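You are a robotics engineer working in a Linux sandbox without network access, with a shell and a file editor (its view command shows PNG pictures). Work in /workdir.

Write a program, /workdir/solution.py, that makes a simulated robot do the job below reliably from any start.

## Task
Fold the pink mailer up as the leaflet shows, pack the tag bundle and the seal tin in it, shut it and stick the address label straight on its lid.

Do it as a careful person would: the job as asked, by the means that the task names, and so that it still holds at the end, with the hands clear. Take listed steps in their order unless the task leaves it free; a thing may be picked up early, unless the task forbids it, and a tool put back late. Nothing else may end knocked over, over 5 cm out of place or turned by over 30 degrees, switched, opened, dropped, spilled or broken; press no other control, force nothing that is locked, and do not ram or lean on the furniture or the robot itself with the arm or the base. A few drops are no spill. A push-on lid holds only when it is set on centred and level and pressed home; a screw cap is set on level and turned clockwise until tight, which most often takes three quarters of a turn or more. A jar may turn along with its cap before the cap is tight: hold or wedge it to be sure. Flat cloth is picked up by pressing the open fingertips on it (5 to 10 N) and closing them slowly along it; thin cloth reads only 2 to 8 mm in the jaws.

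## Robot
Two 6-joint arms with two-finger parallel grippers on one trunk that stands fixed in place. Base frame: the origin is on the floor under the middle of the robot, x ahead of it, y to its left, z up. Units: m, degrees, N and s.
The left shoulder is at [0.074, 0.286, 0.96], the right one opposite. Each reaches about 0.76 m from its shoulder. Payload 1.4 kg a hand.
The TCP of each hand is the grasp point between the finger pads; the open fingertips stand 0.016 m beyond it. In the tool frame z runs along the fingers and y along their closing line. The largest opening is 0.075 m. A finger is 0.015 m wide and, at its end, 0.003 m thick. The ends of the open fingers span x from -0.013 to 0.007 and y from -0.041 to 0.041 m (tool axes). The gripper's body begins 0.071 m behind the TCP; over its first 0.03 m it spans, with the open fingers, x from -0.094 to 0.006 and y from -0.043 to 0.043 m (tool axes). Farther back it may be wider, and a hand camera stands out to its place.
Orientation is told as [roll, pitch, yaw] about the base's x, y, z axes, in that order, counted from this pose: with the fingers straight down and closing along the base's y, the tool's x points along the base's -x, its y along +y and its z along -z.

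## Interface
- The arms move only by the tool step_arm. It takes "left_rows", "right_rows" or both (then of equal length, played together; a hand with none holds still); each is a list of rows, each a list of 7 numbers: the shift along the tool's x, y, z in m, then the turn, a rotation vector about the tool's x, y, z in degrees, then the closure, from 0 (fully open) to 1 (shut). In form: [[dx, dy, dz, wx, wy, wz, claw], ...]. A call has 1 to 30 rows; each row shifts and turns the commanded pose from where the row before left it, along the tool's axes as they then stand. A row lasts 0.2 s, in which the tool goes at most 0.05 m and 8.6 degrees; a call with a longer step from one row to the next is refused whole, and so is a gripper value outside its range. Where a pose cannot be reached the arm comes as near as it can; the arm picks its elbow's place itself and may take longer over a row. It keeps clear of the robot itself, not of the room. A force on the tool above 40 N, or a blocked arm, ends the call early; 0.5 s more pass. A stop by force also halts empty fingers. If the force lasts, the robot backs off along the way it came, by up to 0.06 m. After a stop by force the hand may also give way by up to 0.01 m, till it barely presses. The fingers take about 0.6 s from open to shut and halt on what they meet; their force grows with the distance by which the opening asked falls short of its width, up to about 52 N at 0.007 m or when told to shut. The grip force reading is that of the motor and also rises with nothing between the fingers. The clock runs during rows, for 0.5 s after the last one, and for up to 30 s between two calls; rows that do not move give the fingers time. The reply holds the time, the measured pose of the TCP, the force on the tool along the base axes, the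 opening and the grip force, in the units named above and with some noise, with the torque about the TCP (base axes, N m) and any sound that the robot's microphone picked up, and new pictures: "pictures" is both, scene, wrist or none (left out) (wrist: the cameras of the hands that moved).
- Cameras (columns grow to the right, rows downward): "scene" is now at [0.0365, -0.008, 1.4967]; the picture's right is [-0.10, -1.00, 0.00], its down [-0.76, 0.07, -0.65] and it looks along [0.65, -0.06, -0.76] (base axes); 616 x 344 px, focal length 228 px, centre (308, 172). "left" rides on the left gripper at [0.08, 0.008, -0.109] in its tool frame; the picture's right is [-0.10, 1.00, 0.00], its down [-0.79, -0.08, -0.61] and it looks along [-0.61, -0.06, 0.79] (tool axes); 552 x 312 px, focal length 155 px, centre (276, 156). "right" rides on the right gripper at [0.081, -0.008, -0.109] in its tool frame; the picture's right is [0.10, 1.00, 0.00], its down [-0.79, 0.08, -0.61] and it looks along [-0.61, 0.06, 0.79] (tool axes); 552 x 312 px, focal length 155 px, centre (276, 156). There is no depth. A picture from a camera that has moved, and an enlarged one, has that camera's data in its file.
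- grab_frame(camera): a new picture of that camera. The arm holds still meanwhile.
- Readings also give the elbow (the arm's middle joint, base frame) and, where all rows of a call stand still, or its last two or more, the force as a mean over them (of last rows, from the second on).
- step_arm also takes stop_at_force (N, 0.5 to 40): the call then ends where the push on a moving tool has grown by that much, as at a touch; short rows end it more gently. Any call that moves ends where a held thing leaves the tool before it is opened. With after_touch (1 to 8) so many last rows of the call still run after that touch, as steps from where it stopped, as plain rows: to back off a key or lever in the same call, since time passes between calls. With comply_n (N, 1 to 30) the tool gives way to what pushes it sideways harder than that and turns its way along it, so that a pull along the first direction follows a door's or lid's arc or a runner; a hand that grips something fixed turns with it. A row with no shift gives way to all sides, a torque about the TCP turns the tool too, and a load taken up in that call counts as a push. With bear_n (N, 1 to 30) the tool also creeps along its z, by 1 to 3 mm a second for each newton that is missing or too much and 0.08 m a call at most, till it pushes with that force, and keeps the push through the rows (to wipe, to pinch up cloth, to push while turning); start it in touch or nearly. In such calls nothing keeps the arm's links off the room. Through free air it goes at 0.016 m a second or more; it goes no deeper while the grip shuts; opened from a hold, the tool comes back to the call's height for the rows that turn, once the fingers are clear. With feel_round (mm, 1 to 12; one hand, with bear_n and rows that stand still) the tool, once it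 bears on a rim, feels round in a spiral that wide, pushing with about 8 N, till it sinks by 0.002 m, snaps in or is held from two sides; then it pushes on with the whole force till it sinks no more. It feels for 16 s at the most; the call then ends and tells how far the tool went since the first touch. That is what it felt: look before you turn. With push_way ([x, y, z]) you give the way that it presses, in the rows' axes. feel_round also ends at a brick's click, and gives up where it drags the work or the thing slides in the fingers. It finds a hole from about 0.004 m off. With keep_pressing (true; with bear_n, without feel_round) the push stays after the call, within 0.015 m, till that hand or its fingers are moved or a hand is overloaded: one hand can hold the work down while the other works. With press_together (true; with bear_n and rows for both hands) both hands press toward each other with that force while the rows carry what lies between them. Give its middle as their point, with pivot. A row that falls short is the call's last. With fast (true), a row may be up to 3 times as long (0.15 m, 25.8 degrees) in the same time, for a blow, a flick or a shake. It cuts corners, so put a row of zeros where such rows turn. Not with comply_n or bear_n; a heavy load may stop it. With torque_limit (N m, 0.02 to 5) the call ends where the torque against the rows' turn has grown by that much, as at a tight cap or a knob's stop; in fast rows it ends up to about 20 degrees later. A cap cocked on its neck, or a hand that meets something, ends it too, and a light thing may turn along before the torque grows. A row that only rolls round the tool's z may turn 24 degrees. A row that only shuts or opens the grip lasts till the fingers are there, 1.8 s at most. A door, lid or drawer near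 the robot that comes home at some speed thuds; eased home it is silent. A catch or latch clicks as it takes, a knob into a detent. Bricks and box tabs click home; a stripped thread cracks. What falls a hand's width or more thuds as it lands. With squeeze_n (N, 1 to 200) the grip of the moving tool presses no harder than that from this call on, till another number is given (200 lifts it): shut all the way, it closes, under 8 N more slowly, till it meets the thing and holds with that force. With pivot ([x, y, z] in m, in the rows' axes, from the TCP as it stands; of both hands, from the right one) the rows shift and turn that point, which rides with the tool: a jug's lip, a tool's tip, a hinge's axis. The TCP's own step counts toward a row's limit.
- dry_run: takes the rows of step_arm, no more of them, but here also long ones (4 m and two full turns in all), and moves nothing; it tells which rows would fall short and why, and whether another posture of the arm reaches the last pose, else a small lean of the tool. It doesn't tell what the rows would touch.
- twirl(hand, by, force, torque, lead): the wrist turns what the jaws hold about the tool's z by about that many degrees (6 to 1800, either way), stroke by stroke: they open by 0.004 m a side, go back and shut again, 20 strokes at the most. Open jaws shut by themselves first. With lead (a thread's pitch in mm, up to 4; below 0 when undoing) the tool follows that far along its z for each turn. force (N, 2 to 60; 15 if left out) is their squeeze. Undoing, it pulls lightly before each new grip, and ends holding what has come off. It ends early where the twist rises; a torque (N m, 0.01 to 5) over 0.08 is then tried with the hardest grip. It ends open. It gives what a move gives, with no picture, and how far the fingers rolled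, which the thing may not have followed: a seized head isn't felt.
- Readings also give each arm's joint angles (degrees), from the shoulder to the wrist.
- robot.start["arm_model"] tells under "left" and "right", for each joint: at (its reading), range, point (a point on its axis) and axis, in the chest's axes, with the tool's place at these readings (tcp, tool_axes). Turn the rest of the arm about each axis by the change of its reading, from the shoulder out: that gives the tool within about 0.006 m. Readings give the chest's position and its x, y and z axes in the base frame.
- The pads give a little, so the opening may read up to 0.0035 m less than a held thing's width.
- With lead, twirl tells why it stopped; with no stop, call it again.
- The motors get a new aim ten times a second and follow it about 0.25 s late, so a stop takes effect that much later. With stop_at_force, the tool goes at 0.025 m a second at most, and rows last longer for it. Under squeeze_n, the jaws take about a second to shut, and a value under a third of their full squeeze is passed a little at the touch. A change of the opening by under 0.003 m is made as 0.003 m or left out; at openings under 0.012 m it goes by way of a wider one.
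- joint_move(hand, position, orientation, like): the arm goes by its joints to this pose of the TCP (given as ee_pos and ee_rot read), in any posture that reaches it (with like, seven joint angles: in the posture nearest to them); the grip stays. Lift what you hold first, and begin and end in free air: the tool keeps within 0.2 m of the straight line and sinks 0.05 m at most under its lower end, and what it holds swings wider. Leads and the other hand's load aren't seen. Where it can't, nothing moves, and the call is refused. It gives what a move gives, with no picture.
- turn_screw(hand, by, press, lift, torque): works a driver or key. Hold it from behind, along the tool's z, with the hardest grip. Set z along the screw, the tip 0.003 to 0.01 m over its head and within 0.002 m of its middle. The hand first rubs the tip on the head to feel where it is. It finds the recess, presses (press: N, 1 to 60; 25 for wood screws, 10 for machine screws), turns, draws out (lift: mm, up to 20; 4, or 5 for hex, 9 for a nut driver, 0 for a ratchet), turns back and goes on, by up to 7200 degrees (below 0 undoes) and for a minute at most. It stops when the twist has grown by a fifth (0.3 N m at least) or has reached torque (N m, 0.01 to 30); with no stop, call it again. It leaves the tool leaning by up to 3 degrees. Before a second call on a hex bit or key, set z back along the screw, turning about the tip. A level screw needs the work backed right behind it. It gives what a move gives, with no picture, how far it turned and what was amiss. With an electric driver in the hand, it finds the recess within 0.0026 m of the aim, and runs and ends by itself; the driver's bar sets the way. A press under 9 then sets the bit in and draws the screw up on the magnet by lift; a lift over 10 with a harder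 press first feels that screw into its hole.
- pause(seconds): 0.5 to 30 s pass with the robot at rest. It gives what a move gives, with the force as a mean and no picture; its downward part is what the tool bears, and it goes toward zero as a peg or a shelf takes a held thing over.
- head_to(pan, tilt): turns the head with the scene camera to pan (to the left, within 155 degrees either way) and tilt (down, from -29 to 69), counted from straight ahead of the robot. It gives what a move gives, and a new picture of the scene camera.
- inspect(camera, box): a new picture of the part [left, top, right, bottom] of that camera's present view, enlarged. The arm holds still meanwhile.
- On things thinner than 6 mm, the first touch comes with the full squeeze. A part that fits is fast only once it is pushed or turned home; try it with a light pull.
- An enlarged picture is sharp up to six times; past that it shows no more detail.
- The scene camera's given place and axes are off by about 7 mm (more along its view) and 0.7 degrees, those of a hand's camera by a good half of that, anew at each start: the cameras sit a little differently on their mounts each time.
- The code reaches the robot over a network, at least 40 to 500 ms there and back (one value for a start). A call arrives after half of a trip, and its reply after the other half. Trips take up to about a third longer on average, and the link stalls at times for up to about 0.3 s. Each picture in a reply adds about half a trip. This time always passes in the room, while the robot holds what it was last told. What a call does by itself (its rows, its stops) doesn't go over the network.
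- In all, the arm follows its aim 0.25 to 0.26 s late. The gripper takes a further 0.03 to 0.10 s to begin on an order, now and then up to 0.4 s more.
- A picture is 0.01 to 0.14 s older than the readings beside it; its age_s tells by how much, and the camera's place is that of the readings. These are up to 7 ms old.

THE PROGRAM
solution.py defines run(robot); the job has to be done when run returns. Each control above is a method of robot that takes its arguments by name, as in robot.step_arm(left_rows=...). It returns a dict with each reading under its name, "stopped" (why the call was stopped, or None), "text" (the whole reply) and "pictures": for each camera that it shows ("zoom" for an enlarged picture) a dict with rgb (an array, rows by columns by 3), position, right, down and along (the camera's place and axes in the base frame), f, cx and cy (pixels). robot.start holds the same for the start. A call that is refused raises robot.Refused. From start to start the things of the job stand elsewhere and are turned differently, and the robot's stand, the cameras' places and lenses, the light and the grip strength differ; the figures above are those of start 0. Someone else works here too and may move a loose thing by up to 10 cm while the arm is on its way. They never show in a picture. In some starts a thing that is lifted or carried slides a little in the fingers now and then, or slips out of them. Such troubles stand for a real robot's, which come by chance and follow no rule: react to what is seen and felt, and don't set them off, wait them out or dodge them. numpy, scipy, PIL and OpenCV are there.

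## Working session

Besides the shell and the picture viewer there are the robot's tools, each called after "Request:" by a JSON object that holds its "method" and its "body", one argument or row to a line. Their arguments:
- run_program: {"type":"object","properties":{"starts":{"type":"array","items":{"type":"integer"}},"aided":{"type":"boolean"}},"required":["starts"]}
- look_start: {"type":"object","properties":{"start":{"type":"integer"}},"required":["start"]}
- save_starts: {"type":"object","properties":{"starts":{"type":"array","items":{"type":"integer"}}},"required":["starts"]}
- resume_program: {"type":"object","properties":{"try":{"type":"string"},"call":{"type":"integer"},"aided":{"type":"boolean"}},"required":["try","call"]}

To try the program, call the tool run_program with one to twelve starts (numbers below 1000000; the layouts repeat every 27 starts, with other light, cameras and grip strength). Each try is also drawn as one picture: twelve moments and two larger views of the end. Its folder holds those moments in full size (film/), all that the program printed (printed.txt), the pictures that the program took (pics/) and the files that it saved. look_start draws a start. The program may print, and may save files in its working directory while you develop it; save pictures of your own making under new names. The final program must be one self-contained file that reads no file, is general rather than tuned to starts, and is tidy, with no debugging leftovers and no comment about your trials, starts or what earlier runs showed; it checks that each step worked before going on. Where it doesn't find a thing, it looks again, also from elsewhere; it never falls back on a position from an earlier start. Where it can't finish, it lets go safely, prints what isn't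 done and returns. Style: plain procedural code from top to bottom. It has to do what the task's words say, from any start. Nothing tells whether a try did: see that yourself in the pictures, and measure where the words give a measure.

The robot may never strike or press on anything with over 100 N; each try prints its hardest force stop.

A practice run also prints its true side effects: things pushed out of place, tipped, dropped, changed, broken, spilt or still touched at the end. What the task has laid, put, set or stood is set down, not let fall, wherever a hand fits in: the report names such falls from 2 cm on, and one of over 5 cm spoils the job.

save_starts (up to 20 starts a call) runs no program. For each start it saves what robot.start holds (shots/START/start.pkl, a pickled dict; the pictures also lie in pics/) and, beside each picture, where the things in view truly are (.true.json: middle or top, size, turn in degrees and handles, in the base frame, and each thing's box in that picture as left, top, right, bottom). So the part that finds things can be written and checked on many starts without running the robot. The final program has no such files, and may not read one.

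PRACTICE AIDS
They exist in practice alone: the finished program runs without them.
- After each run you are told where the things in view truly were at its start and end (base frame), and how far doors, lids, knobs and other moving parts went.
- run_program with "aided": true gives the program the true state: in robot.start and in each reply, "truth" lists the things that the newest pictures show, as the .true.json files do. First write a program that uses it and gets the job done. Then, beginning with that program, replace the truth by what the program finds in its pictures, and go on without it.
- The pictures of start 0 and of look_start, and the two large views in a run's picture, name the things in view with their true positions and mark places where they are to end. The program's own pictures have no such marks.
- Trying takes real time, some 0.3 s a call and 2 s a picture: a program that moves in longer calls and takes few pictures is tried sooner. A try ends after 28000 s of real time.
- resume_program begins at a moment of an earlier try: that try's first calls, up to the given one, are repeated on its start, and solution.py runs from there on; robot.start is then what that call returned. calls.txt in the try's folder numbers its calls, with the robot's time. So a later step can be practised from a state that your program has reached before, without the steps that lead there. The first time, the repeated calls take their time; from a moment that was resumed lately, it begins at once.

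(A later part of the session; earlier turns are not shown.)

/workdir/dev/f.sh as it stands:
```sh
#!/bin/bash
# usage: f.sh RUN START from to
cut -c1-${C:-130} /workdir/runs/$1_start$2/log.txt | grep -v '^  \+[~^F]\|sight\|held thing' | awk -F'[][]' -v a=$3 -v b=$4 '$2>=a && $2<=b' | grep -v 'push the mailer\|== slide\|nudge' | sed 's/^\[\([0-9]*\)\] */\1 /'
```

```bash
cd /workdir; cat src/h_acts.py; cat dev/b.py; cat dev/hooks.py
```

```text
#= Looking, and trying until it is done
def look(*moved,others=(),tilt=0.01):
    """Fit the mailer to a new picture. The creases named may have any angle."""
    guess=S['box']; others=[*others,*S.pop('maybe',())]; cam=snapshot(*middle_of(guess,S['head'])); box,quality=estimate([guess,*others],cam,moved,tilt)
    log_if(quality['share']<0.65,'poor look %.2f'%quality['share'],true_text(box))
    if quality['share']<0.65 and all(map(is_parked,HANDS)):
        near=box if quality['share']>0.5 else find_mailer(guess,snapshot()); cam=snapshot(*middle_of(near,S['head']))
        others+=[level(box)]+([] if S['locked'] else [tipped(level(guess),angle,back=angle) for angle in (15,30,45,60)])
        box,quality=max([(box,quality),estimate([near,*others],cam,moved,3)],key=lambda option:likeness(option[0],cam))
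    S['box']=box if tilt>1 or tilt_of(box)>8 else level(box); S['seen']=quality['share']>0.5
    log_look(cam,[guess,*others],moved,tilt,quality)
def check_mailer():
    """Look past the arms, whether the mailer still lies where it did."""
    before=S['box']; look()
    if S['seen'] and not lies_near(before,0.015,7): raise RuntimeError('the mailer has moved')
    S['box']=before
def is_parked(hand): return np.linalg.norm(S[hand]['goal'][0]-parked(hand)[0])<0.001
def put_back(hand):
    """Set what the hand carries down where it was taken."""
    stance=S[hand]['load']; S[hand]['load']=None; tip,R=S[hand]['goal']
    go(hand,(np.maximum(tip,(stance[0]+0.08)*Z-[1,1,0]),R,1)); travel(hand,lifted_by(stance,0.08,1),0.05); go(hand,lifted_by(stance,0.001,1),step=0.01,hold=1); go(hand,stance,hold=3)
def let_go():
    """Take both hands off whatever they touch, and park them."""
    for hand in sorted(HANDS,key=lambda hand:S[hand]['grip'] is not None):
        if is_parked(hand): continue
        for _ in range(3):
            try:
                go(hand,(None,None,None))
                if S[hand]['load']: put_back(hand)
                if S[hand]['grip'] or opening(hand)>0.003: go(hand,(None,None,closure(opening(hand)+0.018)),hold=3,squeeze_n=200)
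                S[hand]['grip']=None; tip,R=S[hand]['goal']; ways=[tip+0.05*unit(lift*Z-R[:,2]) for lift in (0,0.7,2)]
                go(hand,(cheapest([(trouble(hand,end,R,1,around(hand)),end) for end in ways])[1],R,None),squeeze_n=200); park(hand); break
            except RuntimeError as snag: print('While letting go, %s.'%snag)
def insist(what,done,action,*arguments,moved=(),tries=4):
    """Act, step back and look, until it is done."""
    for _ in range(tries):
        if done(): return
        log('==',what)
        try: action(*arguments); park()
        except RuntimeError as snag: print('While trying to %s, %s.'%(what,snag)); log('SNAG',snag); let_go()
        look(*moved)
    if not done(): raise RuntimeError('could not '+what)
def bent(name,least): return lambda:S['seen'] and S['box'][name]>least
#= Holding the mailer
def fingertips(claw):
    half=CORNERS/[1,2,1]; apart=Y*(0.0015+0.0375*(1-claw))
    return np.r_[half+apart,half-apart]
def best_stance(hand,tips,axes,claw,things,extra=0):
    fine=reachable(hand,tips,axes)>2; tips,axes,extra=tips[fine],axes[fine],np.broadcast_to(extra,fine.shape)[fine]
    if not fine.any(): return np.inf,None
    cost=trouble(hand,tips,axes,claw,thinned(things),0.022)+shortfall(reachable(hand,tips-0.04*axes[:,:,2],axes),6)+extra+1+axes[:,2,2]; k=cost.argmin()
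    return cost[k],(tips[k],axes[k],claw)
def plan_press(hand,points,things,tilts=(0,18,32,45)):
    """The shut fingertips set on one of these points."""
    axes=leanings(tilts,8); lowest=(CORNERS@axes[:,2].T).min(0)[:,None]*Z
    return cheapest([best_stance(hand,point-lowest,axes,1,things,rank/5) for rank,point in enumerate(points)])
def plan_hold(hand,spots,things):
    """The fingertips set on the flat card; wide apart if there is room, so that it cannot turn."""
    box=S['box']; axes=np.array([turn(Z,a)@turn(Y,lean)@DOWN for a in range(0,360,15) for lean in range(-45,46,15)])
    lowest=(fingertips(0.3)@axes[:,2].T).min(0)[:,None]*Z; span=np.abs(axes[:,:,1]@box['R'])*26; points=[spot(box,'base',x,y,0.75) for x,y in spots]
    cost,shut=plan_press(hand,points,things)
    return cheapest([(cost+6,shut)]+[best_stance(hand,points[k]-lowest,axes,0.3,things,k/5+99*((abs(y)+span[:,1]>48)|(abs(x)+span[:,0]>198))) for k,(x,y) in enumerate(spots)])
def hover(hand,stance,height=0.008):
    above=(stance[0]+height*Z,*stance[1:3]); travel(hand,drawn_back(above,0.035)); go(hand,above); settle(hand,2)
def hold(hand,stance,force=15,height=0.008):
    hover(hand,stance,height); go(hand,[(*stance,-Z*force*k/3) for k in range(4)],step=0.008)
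    log_lag(hand,'hold')
def plan_prop(hand,xs,angle,things):
    """Open jaws with one fingertip on the base and the other against the back wall."""
    box=dict(S['box'],back=angle); normal=frames(box)['back'][0][:,2]; line=STANCES[:,:,1]@box['R']; line*=np.sign(line[:,2:]); options=[]
    fine=(line[:,2]>0.34)&(line[:,2]<0.6)&(line[:,1]>0.6); axes,line=STANCES[fine],line[fine]@box['R'].T; backward=box['R'][:,1]
    for rank,x in enumerate(xs):
        tips=spot(box,'base',x,0,0.75)-(fingertips(0)@axes[:,2].T).min(0)[:,None]*Z
        tips+=((spot(box,'back',0,56,0.75)-tips)@normal-(normal@axes@fingertips(0).T).min(1))[:,None]*backward/(backward@normal)
        beyond=np.abs((tips+0.039*line-box['p'])@box['R'][:,0])>0.072
        room=np.minimum(gap(hand,tips,axes,0,card(box,branch('lid'))),gap(hand,tips-line*0.0375*0.45,axes,0.45,card(S['box'],branch('back')))+0.004)
        options.append(best_stance(hand,tips,axes,0,things,rank/5+99*beyond+shortfall(room,0.012)))
    return cheapest(options)
def narrowed(stance,claw):
    """A stance of open jaws, closed so that the lower finger stays where it is."""
    tip,R=stance[:2]
    return tip-R[:,1]*np.sign(R[2,1])*0.0375*claw,R,claw
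def gripping(box,grip,claw=1):
    """The stance of a grip, which is a panel's name and the jaws' place and axes on that panel."""
    R,p=frames(box)[grip[0]]
    return p+R@grip[1],R@grip[2],claw
def grip_at(box,name,stance):
    R,p=frames(box)[name]
    return name,(stance[0]-p)@R,R.T@stance[1]
def wall_grip(x,lean,roll): return 'front',np.array([x/1000,-0.088,0]),turn(X,90)@turn(Y,lean)@turn(Z,roll)@DOWN
def entry_of(box,grip,**angles):
    """Open jaws before and astride a panel, set as if its crease had this angle."""
    stance=gripping(box,grip)[0],gripping(dict(box,**angles),grip)[1],0.45
    return [drawn_back(stance,0.05),stance]
def wall_entry(grip): return entry_of(S['box'],grip,front=max(S['box']['front'],70))
def plan_grip(hand,xs,states,things,leans=(15,25,35,45)):
    """A grip on the front wall that can follow the mailer through these states."""
    near=np.r_[raised(card(S['box'],all_but('front'))),S['room']]; things=thinned(things); options=[]
    for rank,x in enumerate(xs):
        for lean,roll in [(lean,roll) for lean in leans for roll in (0,180)]:
            grip=wall_grip(x,-SIDE[hand]*lean,roll); cost=3*worst(hand,wall_entry(grip),near,0.018)+worst(hand,[gripping(state,grip) for state in states],things,0.022)
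            options.append((cost+rank/5+abs(lean)/60,grip))
    return cheapest(options)
def plan_side_grip(hand,states,things):
    """A grip on this hand's locked side wall that can follow the mailer through these states."""
    near=np.r_[raised(card(S['box'],all_but(*side_parts(hand)))),S['room']]; things=thinned(things); options=[]
    for y,lean,roll in [(y,lean,roll) for y in (0,-15) for lean in (10,20,30,40) for roll in (90,-90)]:
        grip='base',np.array([-83.4*SIDE[hand],y,32])/1000,turn(X,lean)@turn(Z,roll)@DOWN
        options.append((3*worst(hand,wall_entry(grip),near,0.018)+worst(hand,[gripping(state,grip) for state in states],things,0.022)+lean/60-y/30,grip))
    return cheapest(options)
def check_grip(hand):
    if opening(hand)<0.0004: raise RuntimeError('the %s jaws are empty'%hand)
def take(hand,grip,entry):
    travel(hand,entry[0]); go(hand,entry[1]); settle(hand)
    S[hand]['grip']=grip; go(hand,(None,None,1),hold=2); log('grip',hand,grip[0],grip[1],'opening',opening(hand))
    check_grip(hand)
def grip_wall(hand,grip): take(hand,grip,wall_entry(grip))
def carry(hand,states,force=0,hold=1):
    """Take the gripped mailer through these states, bearing down with force."""
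    go(hand,[(*gripping(state,S[hand]['grip']),-force*Z) for state in states],step=0.012,swing=4,hold=hold); S['box']=dict(states[-1]); check_grip(hand)
def release(hand):
    go(hand,(None,None,1)); go(hand,(None,None,0.3),hold=2); S[hand]['grip']=None; back_off(hand,0.055)
#= Bending a crease with a fingertip
def springs_back_to(angle): return max(0,0.6*(angle-12))
def crease_moment(name,rest,angle):
    """About the moment in N m that bends a crease from rest to this angle."""
    return np.ptp(PANELS[name]['outline']@PANELS[name]['axis'])*np.clip((angle-rest)/(12+rest/1.5),0,1)
def standoff(point,axes,normal,balls):
    """How far from a panel the fingertip is when it touches, and how much sooner the wedge does."""
    faces=WEDGE[:,:3]@np.swapaxes(axes,-1,-2); rate=(faces@normal+1e-9)[...,None]; crossing=(WEDGE[:,3:]-faces@(balls[:,:3]-point).T)/rate
    leave=np.where(rate>0,crossing,np.inf).min(-2); hit=leave>np.where(rate<0,crossing,-np.inf).max(-2); own=(normal@axes@CORNERS.T).max(-1)
    return own+CARD/2,np.maximum(0,np.where(hit,leave,0).max(-1)-own)
def off_panel(tip,normal): return np.maximum(tip-0.012*normal,[-1,-1,DESK+0.008])
def smoothest(hand,stations):
    """One stance from each station, so that the sum of costs and joint travel is least."""
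    angles=[joints(hand,tips,axes)*[1,1,1,1,1,0.7] for tips,axes,*_ in stations]; total=stations[0][2]; links_back=[]
    for before,after,station in zip(angles,angles[1:],stations[1:]):
        step=total+cdist(after,before,'sqeuclidean')/30**2; links_back.append(step.argmin(1)); total=step.min(1)+station[2]
    picks=[total.argmin()]
    for link in links_back[::-1]: picks.insert(0,link[picks[0]])
    return total.min(),picks
def plan_push(hand,crease,spots,states,moments,leave_at,side=1,things=NOTHING):
    """A fingertip's way that pushes one of the spots, which may wander in y, through these states."""
    still=[n for n in NAMES if np.allclose(card(states[0],[n]),card(states[-1],[n]))]; moving=[card(state,all_but(*still)) for state in states]
    things=thinned(np.r_[raised(card(states[0],still)),S['room'],things]); options=[]
    for rank,(name,x,ys) in enumerate(spots):
        stations=[]
        for k,(state,own) in enumerate(zip(states,moving)):
            y=ys(state) if callable(ys) else ys; lever=np.linalg.norm(np.cross([x/1000,y/1000,0]-PANELS[crease]['hinge'],PANELS[crease]['axis']))
            point,normal=spot(state,name,x,y),side*frames(state)[name][0][:,2]; axes=STANCES[reachable(hand,point,STANCES)>1]
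            if not len(axes): break
            near,sooner=standoff(point,axes,normal,own); tips=point-normal*(near+sooner)[:,None]
            cost=trouble(hand,tips,axes,1,things)+shortfall(gap(hand,tips,axes,1,own,False),0.02)+(sooner/0.007)**2+shortfall(tips[:,2]-DESK,0.006)+1-axes[:,:,2]@unit([0.3,-0.4*SIDE[hand],-1])
            if k in (0,leave_at): cost+=trouble(hand,off_panel(tips,normal)-0.045*axes[:,:,2],axes,1,np.r_[things,own],0.012)
            stations.append((tips,axes,cost,normal,lever))
        else:
            cost,picks=smoothest(hand,stations); options.append((cost/len(states)+rank/8,[(s[0][i],s[1][i],*s[3:]) for s,i in zip(stations,picks)]))
    cost,line=cheapest(options)
    if line is None: raise RuntimeError('the %s hand cannot reach the %s'%(hand,spots[0][0]))
    way=[(tip,R,1,normal*moment/lever) for (tip,R,normal,lever),moment in zip(line,moments)]
    def away(tip,R,normal,_): return [drawn_back((off_panel(tip,normal),R,1),far) for far in (0,0.045)]
    easing=[(*way[k][:3],way[k][3]*max(0,k-leave_at-1)/(len(way)-leave_at)/2) for k in range(len(way)-2,leave_at-1,-1)]
    return cost,dict(enter=away(*line[0])[::-1],way=way,leave=easing+away(*line[leave_at]),swept=raised(np.concatenate(moving)))
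def bending(box,name,angle):
    """The mailer while one crease is pushed to an angle; the lid gives way when it passes the push on."""
    give=np.interp(angle,[60,100,150],[15,4,-8]) if 'wing' in name else 6*(name=='back')
    return dict(box,lid=box['lid']+give*ramp(angle-box[name],0,20),**{name:angle}) if give else dict(box,**{name:angle})
def plan_fold(hand,box,name,spots,top,things=NOTHING):
    angles=np.linspace(box[name],top,max(3,int((top-box[name])/18)+2)); leave_at=max(0,np.sum(angles<springs_back_to(top)-5)-1)
    return plan_push(hand,name,spots,[bending(box,name,a) for a in angles],[crease_moment(name,box[name],a) for a in angles],leave_at,1,things)
def taken_by(hand,plan): return np.r_[sweep(hand,plan['way']+plan['leave']),plan['swept'],S['room']]
def enter(hand,plan):
    travel(hand,plan['enter'][0]); go(hand,plan['enter'][1]); settle(hand)
def lean_in(hand,most=4):
    """Push harder, by at most so many newtons, while the fingertip stays behind its aim."""
    push=S[hand]['push']; give=np.radians(np.sum((unit(push)@jacobian(hand,S[hand]['q']))**2/STIFFNESS)); more=0
    for _ in range(3):
        behind=lag(hand)@unit(push)
        if behind<0.002 or more>=most: break
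        more=min(most,more+behind/give); go(hand,(None,None,None,push+more*unit(push)),hold=1)
def bend(hand,plan,most=4):
    go(hand,plan['way'],step=0.012,hold=1); lean_in(hand,most); wait(5); log_lag(hand,'bend'); log_peek(); go(hand,plan['leave'],step=0.015)
def follow(hand,way,most):
    """Go through the stances two at a time, pushing toward where the fingertip should be."""
    more=np.zeros(3)
    for k in range(0,len(way),2):
        go(hand,[(*stance[:3],stance[3]+more) for stance in way[k:k+2]],step=0.01); J=jacobian(hand,S[hand]['q'])
        more=more+0.7*np.linalg.solve(np.radians(J/STIFFNESS@J.T)+0.002*np.eye(3),lag(hand)); more*=min(1,most/np.linalg.norm(more))
import sys,base64,pickle,glob,zlib,numpy as np
src=''.join(open(p).read() for p in sorted(glob.glob('/workdir/src/*.py')))+open('/workdir/dev/hooks.py').read()
for a in sys.argv[1:]:
    if a.endswith('.pkl'):
        n,tag,st=pickle.load(open(a,'rb')); print('resume at call',n); st['head']={k:st['head'][k] for k in ('p','R','f','centre')}
        st['packed']=set(st['packed']); st.setdefault('goods',{})
        for h in ('left','right'): st[h].pop('lens',0); st[h].setdefault('load',None)
        src+='BLOB=%r\n'%base64.b64encode(zlib.compress(pickle.dumps((n,tag,st))))
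    elif a.endswith('.py'): src+=open(a).read()
    else: k,v=a.split('='); src+='DEV[%r]=%r\n'%(k,int(v) if v.isdigit() else v)
open('/workdir/solution.py','w').write(src); compile(src,'solution.py','exec')
import pickle,base64,time,os,traceback,sys
from PIL import Image
np.set_printoptions(precision=3,suppress=True,linewidth=190)
DEV=dict(n=0,pic=0,skip=None,stop=None,truth=[],t=time.time())
def log(*a):
    with open('log.txt','a') as f: print('[%d]'%DEV['n'],*a,file=f)
def log_if(c,*a):
    if c: log(*a)
class Counted:
    def __init__(s,robot): s._r=robot; s.start=robot.start; s.Refused=robot.Refused
    def __getattr__(s,name):
        def call(**kw):
            r=getattr(s._r,name)(**kw); DEV['n']+=1
            if isinstance(r,dict):
                if 'truth' in r and r.get('pictures'): DEV['truth']=r['truth']
                for l in r['text'].split('\n'):
                    if 'heard' in l: log('  SOUND',l)
                open('raw.txt','a').write('[%d] F %s %s %s\n'%(DEV['n'],[int(np.linalg.norm(r[h+'_ft_force'])) for h in HANDS if h+'_ft_force' in r],name,[l[:150] for l in r['text'].split('\n') if not re.match('(left|right|chest|head|t:)',l)]))
                if r.get('stopped'): log('  stopped:',r['stopped'][:90])
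            return r
        return call
SHORT={n:''.join(w[0] for w in n.split()).upper() if ' ' in n else n for n in CREASES}; SHORT.update({'left wing':'LG','right wing':'RG'})
TN={'front':'front wall','back':'back wall','lid':'lid','tuck':'tuck flap'}
for w in HANDS: TN.update({w+' front ear':w+' front ear',w+' back ear':w+' back ear',w+' wall':w+' outer wall',w+' rim':w+' wall top',w+' lining':w+' inner wall',w+' wing':w+' lid wing'})
def true_parts():
    T={t['name'].replace('pink mailer ',''):t for t in DEV['truth']}; m=T.get('pink mailer')
    if m and 'back wall' not in T and m['tilt']<3:
        kids=[n for n in ('left back ear','right back ear') if n in T]
        if kids:
            b=dict(lying_at(*m['centre'][:2],m['yaw']),**dict.fromkeys(CREASES,0)); b.update({n:T[n]['now'] for n in kids})
            def off(a): return sum((spot(dict(b,back=a),n,(109.4 if 'right' in n else -109.4),85.3)[2]-T[n]['centre'][2])**2+((spot(dict(b,back=a),n,(109.4 if 'right' in n else -109.4),85.3)-T[n]['centre'])@b['R'][:,1])**2 for n in kids)
            T['back wall']=dict(now=min(range(0,180),key=off)+0.01)
    return T
def true_text(box=None):
    T=true_parts(); s=''
    if 'pink mailer' in T: m=T['pink mailer']; s+='T(%d %d %d %d t%d) '%(*[round(1000*v) for v in m['centre']],m['yaw'],m['tilt'])
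    for n in CREASES:
        t=T[TN[n]]['now'] if TN[n] in T else None; e=box[n] if box else None
        if (n in S['locked'] and box) or max(abs(t or 0),abs(e or 0))<3: continue
        s+=' %s %s'%(SHORT[n],'?' if t is None else '%.0f'%t)+('' if e is None or (t is not None and abs(e-t)<3.5) else '/%.0f'%e)
    return s
def save(im,tag):
    DEV['pic']+=1; Image.fromarray(np.ascontiguousarray(im)).save('v%03d_%03d_%s.jpg'%(DEV['n'],DEV['pic'],tag),quality=88)
def light(cam): return {k:cam[k] for k in ('p','R','f','centre','rgb','robot') if k in cam}
def log_picture(cam,tag,box=None):
    im=np.array(cam['rgb'])
    if box:
        for u in visible_borders(box,cam)[1][::2]: cv2.circle(im,tuple(np.round(u).astype(int)),1,(0,255,0),-1)
    save(im,tag)
    if tag!='look': log('   ',tag,true_text())
def log_look(cam,guesses,ranges,tilt,quality):
    b=S['box']; log('  look (%d %d %d t%d) %.2f'%(*(b['p'][:2]*1000).round(),round(heading(b['R'])),round(tilt_of(b)),quality['share']),true_text(b)); log_picture(cam,'look',b)
    pickle.dump(dict(cam=light(cam),guesses=guesses,ranges=ranges,tilt=tilt,locked=set(S['locked']),truth=DEV['truth'],box=b),open('look%03d.pkl'%DEV['n'],'wb'))
def log_peek(tag='peek'):
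    if DEV.get('peek',1): log_picture(snapshot(S['box']['p']+0.05*Z,0.15),tag)
def log_lag(hand,tag): log('    %s %s lag'%(tag,hand),(lag(hand)@S['box']['R']*1000).round().astype(int),'push %.1f'%np.linalg.norm(S[hand]['push']))
def log_survey(cam):
    T=true_parts(); L=S['label']; t=T.get('address label'); log('survey label',L['p'][:2],round(heading(L['R'])),'%.2f'%L['score'],t and (t['centre'][:2],t['yaw']),'edge',S['edge'][0][1].round(3),S['edge'][1].round(3))
    if S['left']['flaws'] is not USUAL_FLAWS:
        im=np.array(cam['rgb']); z=snapshot(placed(L,np.array([0,-0.08,-0.04])),0.16); pickle.dump(dict(cam=light(cam),zoom=light(z),truth=DEV['truth'],box=S['box'],label=L),open('survey.pkl','wb'))
        for u in project(cam,S['room'][:,:3]): cv2.circle(im,tuple(np.round(u).astype(int)),1,(255,0,0),-1)
        cv2.line(im,*[tuple(project(cam,S['edge'][0]*S['edge'][1]+np.cross(Z,S['edge'][0])*y+Z*DESK).astype(int)) for y in (-0.3,0.4)],(0,255,255)); save(im,'room')
def log_sight(name,cam,thing):
    t=true_parts().get(name); log('  sight',name,(thing['p']*1000).round(),round(heading(thing['R'])),'%.2f'%thing['score'],t and ((np.array(t['centre'])*1000).round(),t['yaw'],t['tilt']))
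    im=np.array(cam['rgb'])
    for u in project(cam,goods_balls(name,thing)[:,:3]-0.012*Z) if name in GOODS else project(cam,placed(thing,block((-30,0,30),(-42.5,0,42.5),[0]))): cv2.circle(im,tuple(np.round(np.clip(u,-999,9999)).astype(int)),1,(255,0,0),-1)
    save(im,'sight'); pickle.dump(dict(cam=light(cam),name=name,thing=thing,truth=DEV['truth'],label=S['label'],box=S['box']),open('sight%03d.pkl'%DEV['n'],'wb'))
def log_label(tag):
    cam=snapshot(S['box']['p']+0.06*Z,0.11); save(cam['rgb'],tag); T=true_parts(); t,m=T.get('address label'),T.get('pink mailer')
    if t and m: log('  LABEL',tag,((np.array(t['centre'])-m['centre'])@turn(Z,m['yaw'])*1000).round(),'yaw',wrapped(t['yaw']-m['yaw'],180),'tilt',t['tilt'],t.get('foot_top_z'))
def log_flaws(views,before,flaws,count):
    log('flaws',count,flaws['left'][10:13]*1000,flaws['right'][10:13]*1000); pickle.dump(dict(views=[dict(v,cam=light(v['cam'])) for v in views],box=before),open('views.pkl','wb'))
def step(tag,action,*a,**k):
    if DEV['skip']:
        if DEV['skip']!=tag: return
        DEV['skip']=None
    st={k:v for k,v in S.items() if k not in('robot','reply')}; st['reply']={k:v for k,v in S['reply'].items() if k not in ('pictures','truth')}
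    pickle.dump((DEV['n'],tag,st),open('mark_%s.pkl'%tag,'wb')); log('#### %s  t=%.0f real=%.0f'%(tag,S['reply'].get('t',0),time.time()-DEV['t']))
    if DEV['stop']==tag: raise KeyboardInterrupt
    action(*a,**k)
def run(robot):
    robot=Counted(robot)
    if 'BLOB' in globals():
        import zlib
        DEV['n'],DEV['skip'],st=pickle.loads(zlib.decompress(base64.b64decode(BLOB))); S.update(st,robot=robot); S.setdefault('seen',True); S['head']['rgb']=np.zeros((344,616,3),'u1')
    else: begin(robot)
    try: globals().get('experiment',dev_job)(); log('FINISHED real=%.0f'%(time.time()-DEV['t']))
    except KeyboardInterrupt: log('HALT')
    except Exception: log('FAILED',traceback.format_exc()[-(90 if 'could not' in traceback.format_exc()[-90:] else 700):])
    if DEV.get('away',1): robot.head_to(pan=150,tilt=-25)
def dev_job():
    for f in ('fold_up','pack_up','shut_up','label_up'):
        if f in globals(): globals()[f]()
_insist=insist
def insist(what,done,action,*a,**k):
    if DEV.get('once',1) and 'slide' not in what and 'turn' not in what and 'place' not in what: k['tries']=DEV.get('once',1)
    _insist(what,done,action,*a,**k)
```

```bash
cd /workdir; C=190 dev/f.sh 092 2 185 400
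```

```text
185 peek T(398 117 791 -80 t45)  front 44 back 47
187 peek T(400 127 756 -81 t5)  front 84 back 50
191 look (405 132 -79 t0) 0.90 T(414 130 751 -80 t0)  front 46 back 52 LG 11/26
191 #### over  t=405 real=519
191 == stand the back wall up
191 hold the mailer cost 4.0
191 bend the back wall over cost 1.3
197 hold right lag [-3  3  6] push 15.0
203 bend left lag [ 2 11 -4] push 2.9
204 peek T(414 130 751 -80 t0)  back 147 lid 19 RBE -14 LBE -14 LG 11
210 look (405 132 -79 t0) 0.88 T(414 130 751 -80 t0)  front 46 back 87/91 lid 8/0 LG 11
210 #### bright  t=462 real=624
210 == fold the right back ear
210 prop the back wall cost 12.7
210 fold the right back ear cost 0.4
215 hold left lag [-1 -1  0] push 14.0
221 bend right lag [  4  -8 -11] push 1.5
222 peek T(414 130 751 -80 t0)  back 71 lid 7 RBE 148 LG 11
228 look (405 132 -80 t0) 0.87 T(413 130 751 -80 t0)  front 46 back 71 lid 7/0 RBE ?/84 LG 11
228 #### bleft  t=514 real=718
228 == fold the left back ear
228 prop the back wall cost 6.2
228 fold the left back ear cost 0.5
234 hold right lag [-1  3  4] push 14.0
240 bend left lag [-1 -6 -5] push 1.5
241 peek T(413 130 751 -80 t0)  front 46 back 73 lid 7 RBE 87 LBE 153 LG 11
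248 look (405 132 -79 t0) 0.87 T(413 130 751 -80 t0)  front 46 back 74 lid 7/0 RBE ?/84 LBE 90 LG 11
248 #### fright  t=569 real=812
248 == fold the right front ear
248 hold the front wall cost 6.2
248 fold the right front ear cost 0.2
252 grip left front [-0.04  -0.088  0.   ] opening 0.0013
258 bend right lag [4 8 2] push 1.5
259 peek T(408 126 751 -79 t0)  front 82 back 74 RFE 147 RBE 86 LBE 89
266 look (416 129 -81 t0) 0.87 T(425 127 751 -81 t0)  front 46 back 76/81 lid 7/0 RFE ?/89 RBE ?/82 LBE 89 LG 11
266 #### fleft  t=619 real=925
266 == fold the left front ear
266 hold the front wall cost 4.0
266 fold the left front ear cost 0.1
271 grip right front [ 0.025 -0.088  0.   ] opening 0.0017
277 bend left lag [-3  6  2] push 1.5
278 peek T(416 129 751 -80 t0)  front 81 back 76 RFE 86 RBE 86 LFE 142 LBE 89 LG 11
286 look (423 135 -79 t0) 0.86 T(433 133 751 -79 t0)  front 46 back 77 lid 6/0 RFE ?/87 RBE ?/86 LFE 83 LBE 89 LG 11
286 #### sleft  t=673 real=1022
286 == close the left side
286 close the left side cost 0.7
286 hold the mailer cost 19.2
291 grip right front [ 0.03  -0.088  0.   ] opening 0.0017
293 peek T(400 150 774 -90 t24)  front 65 back 77 lid 6 RFE 86 RBE 86 LFE 83 LBE 89
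303 look (387 142 -91 t0) 0.86 T(397 140 751 -91 t0)  front 90 back 77/84 lid 6/0 RFE 86 RBE 86 LFE 86 LBE 89 LW ?/42
303 push the back wall upright cost 0.8
308 peek T(397 141 751 -91 t0)  front 90 back 92 lid 12 RFE 86 RBE 86 LBE 89 LG 11
318 peek T(398 140 751 -91 t0)  front 90 back 70 RFE 86 RBE 86 LFE 90 LBE 92 LW 90 LR 26 LL 89 LG 18
320 peek T(398 140 751 -91 t0)  front 90 back 71 RFE 86 RBE 86 LFE 90 LBE 92 LW 90 LR 21 LL 100
331 peek T(402 145 751 -91 t0)  front 89 back 79 RFE 86 RBE 86 LFE 89 LBE 89 LW 88 LR 34 LL 101 LG 18
345 peek T(403 145 751 -91 t0)  front 89 back 82 RFE 86 RBE 86 LFE 89 LBE 89 LW 87 LR 34 LL 101 LG 18
357 heard 
359 peek T(405 143 751 -91 t0)  front 89 back 83 RFE 86 RBE 86 LFE 90 LBE 90 LW 90 LR 55 LL 124
367 look (409 148 -89 t0) 0.83 T(419 146 751 -89 t0)  front 52 back 82/87 lid 6/0 RFE ?/89 RBE ?/91 LFE 84 LBE 89/107 LW 51 LR 31/17 LL 74/90 LG 18
368 look (409 147 -89 t0) 0.80 T(419 146 751 -89 t0)  front 52 back 82 lid 6/0 RFE ?/92 RBE ?/93 LFE 84 LBE 89/102 LW 51 LR 31/18 LL 74/90 LG 18
368 == close the left side
368 close the left side cost 0.7
368 hold the mailer cost 20.2
372 grip right front [ 0.03  -0.088  0.   ] opening 0.0017
375 look (387 152 -90 t0) 0.82 T(397 150 751 -90 t0)  front 89 back 81 lid 6/0 RFE 86/92 RBE 86/93 LFE 86 LBE ?/105 LW ?/53 LR ?/16 LL 74/88 LG ?/21
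375 push the back wall upright cost 0.8
380 peek T(397 150 751 -90 t0)  front 89 back 90 lid 13 RFE 86 RBE 86 LR 31 LL 75 LG 7
387 peek T(398 149 751 -90 t0)  front 89 back 88 RFE 86 RBE 86 LFE 89 LBE 89 LW 85 LR 35 LL 98 LG 14
389 peek T(398 149 751 -90 t0)  front 89 back 88 RFE 86 RBE 86 LFE 89 LBE 89 LW 86 LR 39 LL 96 LG 14
```

```bash
cd /workdir; cat dev/mont.py; ls runs/092_start2/*.jpg | sed 's/.*\///' | tr '\n' ' '; python3 dev/mont.py 3 1 runs/092_start2/v30[38]* runs/092_start2/v31[8]* runs/092_start2/v320* runs/092_start2/v331* runs/092_start2/v359*
```

```text
import sys
from PIL import Image, ImageDraw
def mont(files,out,cols=2,scale=1.0):
    import os; files=[f for f in files if os.path.exists(f)]; ims=[Image.open(f).convert("RGB") for f in files]
    w=max(i.width for i in ims); h=max(i.height for i in ims)
    w=int(w*scale);h=int(h*scale)
    rows=(len(ims)+cols-1)//cols
    M=Image.new('RGB',(w*cols,h*rows))
    for k,(i,f) in enumerate(zip(ims,files)):
        i=i.resize((int(i.width*scale),int(i.height*scale)),Image.LANCZOS)
        d=ImageDraw.Draw(i); t=f.split('/')[-1][:-4]; d.rectangle([0,0,6*len(t)+4,11],fill='black'); d.text((2,0),t,fill='yellow')
        M.paste(i,((k%cols)*w,(k//cols)*h))
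    M.save(out)
if __name__=='__main__':
    mont(sys.argv[3:],'/tmp/m.png',int(sys.argv[1]),float(sys.argv[2]))
v070_001_look.jpg v074_002_room.jpg v075_003_look.jpg v087_004_look.jpg v099_005_look.jpg v111_006_look.jpg v123_007_look.jpg v130_008_seesaw.jpg v135_009_peek.jpg v140_010_look.jpg v148_011_peek.jpg v156_012_look.jpg v167_013_peek.jpg v172_014_look.jpg v180_015_look.jpg v185_016_peek.jpg v187_017_peek.jpg v191_018_look.jpg v204_019_peek.jpg v210_020_look.jpg v222_021_peek.jpg v228_022_look.jpg v241_023_peek.jpg v248_024_look.jpg v259_025_peek.jpg v266_026_look.jpg v278_027_peek.jpg v286_028_look.jpg v293_029_peek.jpg v303_030_look.jpg v308_031_peek.jpg v318_032_peek.jpg v320_033_peek.jpg v331_034_peek.jpg v345_035_peek.jpg v359_036_peek.jpg v367_037_look.jpg v368_038_look.jpg v375_039_look.jpg v380_040_peek.jpg v387_041_peek.jpg v389_042_peek.jpg v403_043_peek.jpg v418_044_peek.jpg v431_045_peek.jpg v441_046_look.jpg v443_047_look.jpg v450_048_look.jpg v455_049_peek.jpg v463_050_peek.jpg v465_051_peek.jpg v479_052_peek.jpg v493_053_peek.jpg v507_054_peek.jpg v515_055_look.jpg v516_056_look.jpg v523_057_look.jpg v528_058_peek.jpg v535_059_peek.jpg v537_060_peek.jpg v552_061_peek.jpg v567_062_peek.jpg v580_063_peek.jpg v588_064_look.jpg v589_065_look.jpg 
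```

View /tmp/m.png

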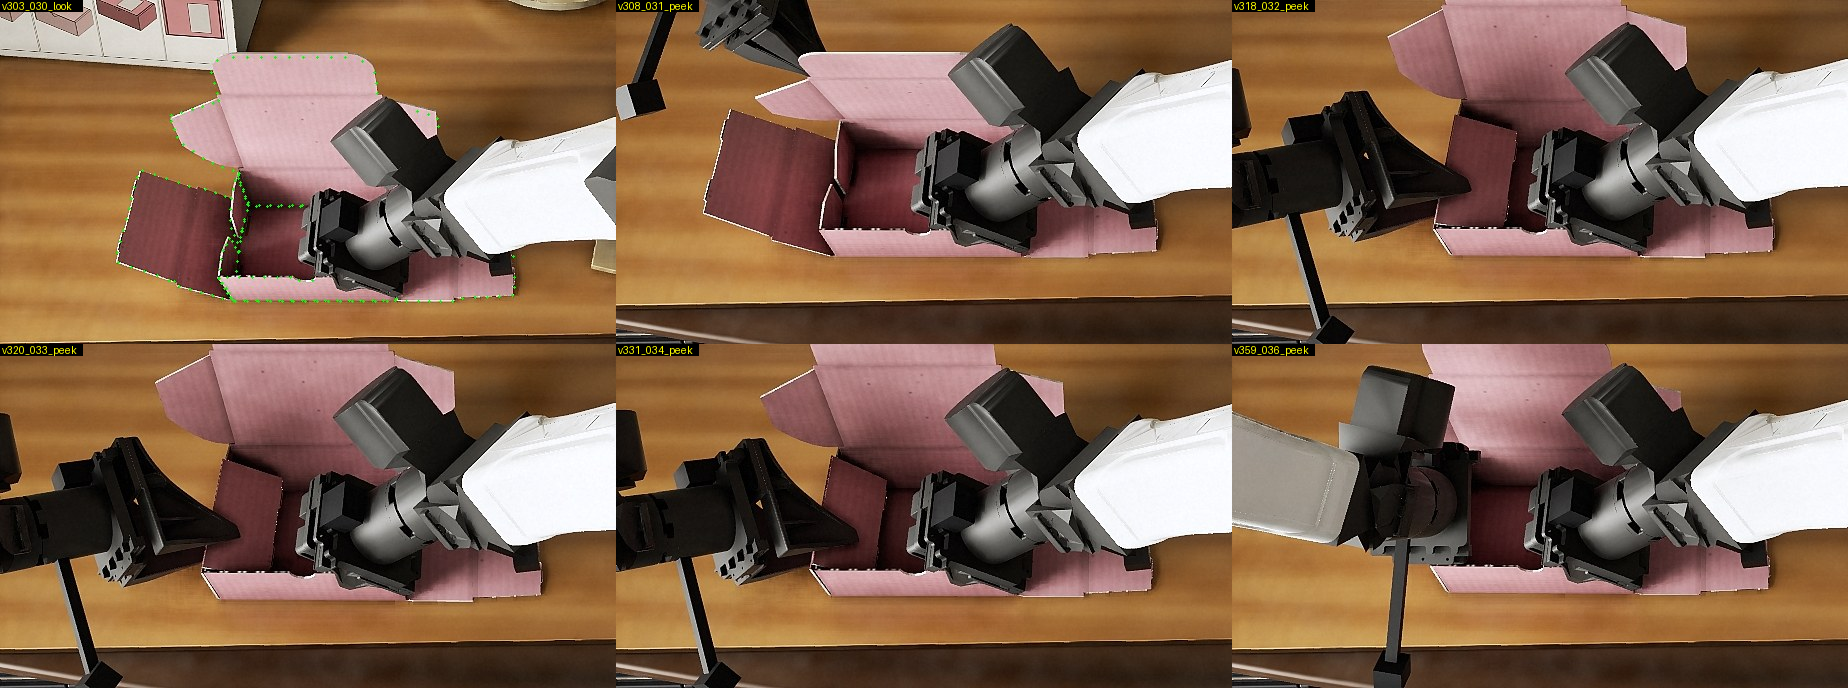

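```bash
cd /workdir; for s in 4 13 15 17; do echo "--- $s"; n=$(grep '#### sleft' runs/092_start$s/log.txt | head -1 | sed 's/\[\([0-9]*\).*/\1/'); C=170 dev/f.sh 092 $s $((n-1)) $((n+85)) | grep 'peek\|look\|stopped\|SOUND'; done
```

```text
--- 4
293 look (457 220 -86 t0) 0.75 T(455 221 751 -86 t0)  front 47 back 76/82 lid 9/0 RFE 86/90 RBE ?/71 LFE 89 LBE 99 LG 16
300 peek T(415 214 776 -91 t25)  front 63 back 75 lid 9 RFE 86 RBE 72 LFE 89 LBE 99
310 poor look 0.63 T(414 206 751 -91 t1)  front 90 back 71/75 lid 9/0 RFE 86 RBE 72 LFE 89 LBE 99 LW 42 LG ?/15
310 look (417 205 -90 t0) 0.63 T(414 206 751 -91 t1)  front 90 back 71/75 lid 9/0 RFE 86 RBE 72 LFE 89 LBE 99 LW 42 LG ?/15
315 peek T(414 207 751 -91 t1)  front 90 back 91 lid 10 RFE 86 RBE 72 LFE 89 LBE 99 LG 16
325 peek T(415 206 751 -91 t0)  front 90 back 64 RFE 86 RBE 72 LFE 101 LBE 94 LW 91 LR 23 LL 81 LG 54
327 peek T(415 206 751 -91 t1)  front 90 back 64 RFE 86 RBE 72 LFE 101 LBE 92 LW 91 LR 15 LL 98 LG 54
333 stopped: stopped in row 4 (left hand): the force on the tool passed its limit at 46 N (the readings
333 SNAG the arms were stopped: stopped in row 4 (left hand): the force on the tool passed its limit at 46 N (the readings are from after the stop); the commanded pose 
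343 look (458 197 -92 t0) 0.70 T(456 198 751 -93 t0)  front 52 back 67 lid 10/14 RFE 86/91 RBE ?/73 LFE 89 LBE 91 LW 52/85 LR 22/0 LL 64/0 LG 54
351 poor look 0.50 T(412 216 751 -90 t1)  front 89/99 back 70/55 lid 9/25 RFE 86/91 RBE 72 LFE 89/82 LBE ?/93 LW 51/87 LL 64/0 LG ?/50
351 look (406 215 -88 t0) 0.50 T(412 216 751 -90 t1)  front 89/99 back 70/55 lid 9/25 RFE 86/91 RBE 72 LFE 89/82 LBE ?/93 LW 51/87 LL 64/0 LG ?/50
356 peek T(411 216 754 -90 t3)  front 92 back 92 lid 31 RFE 86 RBE 72 LBE 91 LL 62 LG -26
364 peek T(412 215 751 -90 t1)  front 89 back 89 lid 15 RFE 86 RBE 72 LFE 93 LBE 93 LW 91 LR 103 LL 59 LG -6
366 peek T(412 215 751 -90 t1)  front 89 back 89 lid 15 RFE 86 RBE 72 LFE 93 LBE 93 LW 91 LR 103 LL 58 LG -6
377 peek T(414 219 751 -90 t1)  front 88 back 87 lid 14 RFE 86 RBE 72 LFE 88 LBE 88 LW 74 LR 76 LL 34 LG -6
--- 13
276 look (435 144 -86 t0) 0.80 T(438 136 751 -88 t0)  front 47 back 78 lid 13/8 RFE ?/93 RBE ?/82 LFE 87 LBE 93 LG 10
283 peek T(395 145 774 -92 t24)  front 64 back 78 lid 13 RFE 89 RBE 83 LFE 87 LBE 93
293 look (387 144 -91 t0) 0.85 T(390 135 751 -93 t0)  front 89 back 77 lid 13 RFE 89/81 RBE 83 LFE 87 LBE 93 LW 41 LG ?/11
298 peek T(390 136 751 -93 t0)  front 90 back 92 lid 21 RFE 89 RBE 82 LFE 87 LBE 93 LG 10
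308 peek T(391 136 751 -93 t0)  front 90 back 63 RFE 89 RBE 82 LFE 93 LBE 92 LW 90 LR 22 LL 88 LG 56
310 peek T(391 136 751 -93 t0)  front 90 back 64 RFE 89 RBE 82 LFE 93 LBE 91 LW 90 LR 16 LL 98 LG 56
312 stopped: stopped in row 5 (left hand): the force on the tool passed its limit at 44 N (the readings
312 SNAG the arms were stopped: stopped in row 5 (left hand): the force on the tool passed its limit at 44 N (the readings are from after the stop); the commanded pose 
322 look (421 136 -92 t0) 0.69 T(423 127 751 -94 t0)  front 52 back 67/73 RFE ?/93 RBE ?/88 LFE 87 LBE 87 LW 52/85 LR 21/0 LL 62/0 LG 56/48
330 look (386 154 -90 t0) 0.74 T(389 146 751 -91 t0)  front 88 back 70/77 lid 12/0 RFE 89/93 RBE 82/88 LFE 87 LBE ?/86 LW 51/84 LL 62/0 LG ?/60
335 peek T(389 146 751 -91 t0)  front 89 back 87 lid 17 RFE 89 RBE 82 LBE 87 LL 60 LG -3
343 peek T(391 144 751 -92 t0)  front 89 back 85 RFE 89 RBE 82 LFE 89 LBE 89 LW 85 LR 29 LL 101 LG 16
345 peek T(391 144 751 -92 t0)  front 89 back 85 RFE 89 RBE 82 LFE 89 LBE 89 LW 86 LR 34 LL 100 LG 16
360 peek T(394 144 751 -92 t0)  front 88 back 85 RFE 89 RBE 82 LFE 89 LBE 89 LW 86 LR 33 LL 102 LG 16
--- 15
265 look (421 187 -76 t0) 0.85 T(427 178 751 -78 t0)  front 46 back 79 lid 3 RFE ?/86 RBE ?/85 LFE 86 LBE 90 LG 12
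271 peek T(399 177 774 -91 t24)  front 64 back 78 lid 3 RFE 86 RBE 86 LFE 86 LBE 90
281 look (390 176 -90 t0) 0.90 T(397 169 751 -92 t0)  front 88 back 78 lid 3 RFE 86 RBE 86 LFE 86 LBE 90 LW ?/44 LG ?/13
286 peek T(397 169 752 -92 t1)  front 90 back 92 lid 11 RFE 86 RBE 86 LBE 90 LG 12
296 peek T(397 169 751 -92 t0)  front 89 back 79 RFE 86 RBE 86 LFE 90 LBE 94 LW 90 LR 60 LL 62 LG 10
298 peek T(397 169 751 -92 t0)  front 89 back 80 RFE 86 RBE 86 LFE 90 LBE 94 LW 90 LR 64 LL 64 LG 10
313 peek T(400 174 751 -92 t0)  front 88 back 83 RFE 86 RBE 86 LFE 89 LBE 89 LW 87 LR 41 LL 95 LG 10
328 peek T(401 174 751 -92 t0)  front 88 back 84 RFE 86 RBE 86 LFE 89 LBE 89 LW 86 LR 40 LL 96 LG 10
342 peek T(400 173 751 -92 t0)  front 88 back 84 RFE 86 RBE 86 LFE 90 LBE 90 LW 90 LR 58 LL 122
350 look (408 181 -88 t0) 0.81 T(414 174 751 -90 t0)  front 52 back 83 lid 3 RFE ?/89 RBE ?/89 LFE 86 LBE 89/109 LW 51/47 LR 34/74 LL 72/37 LG 10/14
--- 17
303 look (424 143 -75 t0) 0.82 T(441 135 751 -76 t0)  front ?/46 back 76 lid 6/0 RFE ?/84 RBE ?/86 LFE 88 LBE 90 LG 17
310 peek T(410 147 773 -92 t23)  front 65 back 76 lid 5 RFE 85 RBE 87 LFE 88 LBE 90
320 look (392 146 -92 t0) 0.94 T(409 139 751 -93 t0)  front 89 back 76 lid 5/0 RFE 85 RBE 87 LFE 88 LBE 90 LW ?/44 LG ?/19
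325 peek T(409 139 751 -93 t0)  front 89 back 92 lid 12 RFE 85 RBE 87 LBE 90 LG 17
335 peek T(409 139 751 -93 t0)  front 89 back 65 RFE 85 RBE 87 LFE 93 LBE 92 LW 90 LR 23 LL 85 LG 50
337 peek T(409 139 751 -93 t0)  front 89 back 65 RFE 85 RBE 87 LFE 93 LBE 92 LW 90 LR 17 LL 96 LG 50
342 stopped: stopped in row 3 (left hand): the force on the tool passed its limit at 40 N (the readings
342 SNAG the arms were stopped: stopped in row 3 (left hand): the force on the tool passed its limit at 40 N (the readings are from after the stop); the commanded pose 
353 look (425 141 -92 t0) 0.82 T(442 134 751 -93 t0)  front 52 back 70 RFE ?/88 RBE ?/91 LFE 88 LBE 90 LW 52/87 LR 21/0 LL 64/0 LG 50
361 look (388 153 -90 t0) 0.82 T(406 147 751 -91 t0)  front 89 back 71 RFE 85 RBE 87/91 LFE 88 LBE 90 LW 51/85 LL 63/0 LG ?/52
366 peek T(405 147 754 -91 t3)  front 92 back 92 lid 15 RFE 85 RBE 87 LBE 90 LR 20 LL 63 LG -20
374 peek T(406 146 751 -91 t0)  front 89 back 86 RFE 85 RBE 87 LFE 89 LBE 89 LW 85 LR 34 LL 98
376 peek T(406 146 751 -91 t0)  front 89 back 86 RFE 85 RBE 87 LFE 89 LBE 89 LW 86 LR 34 LL 99
```

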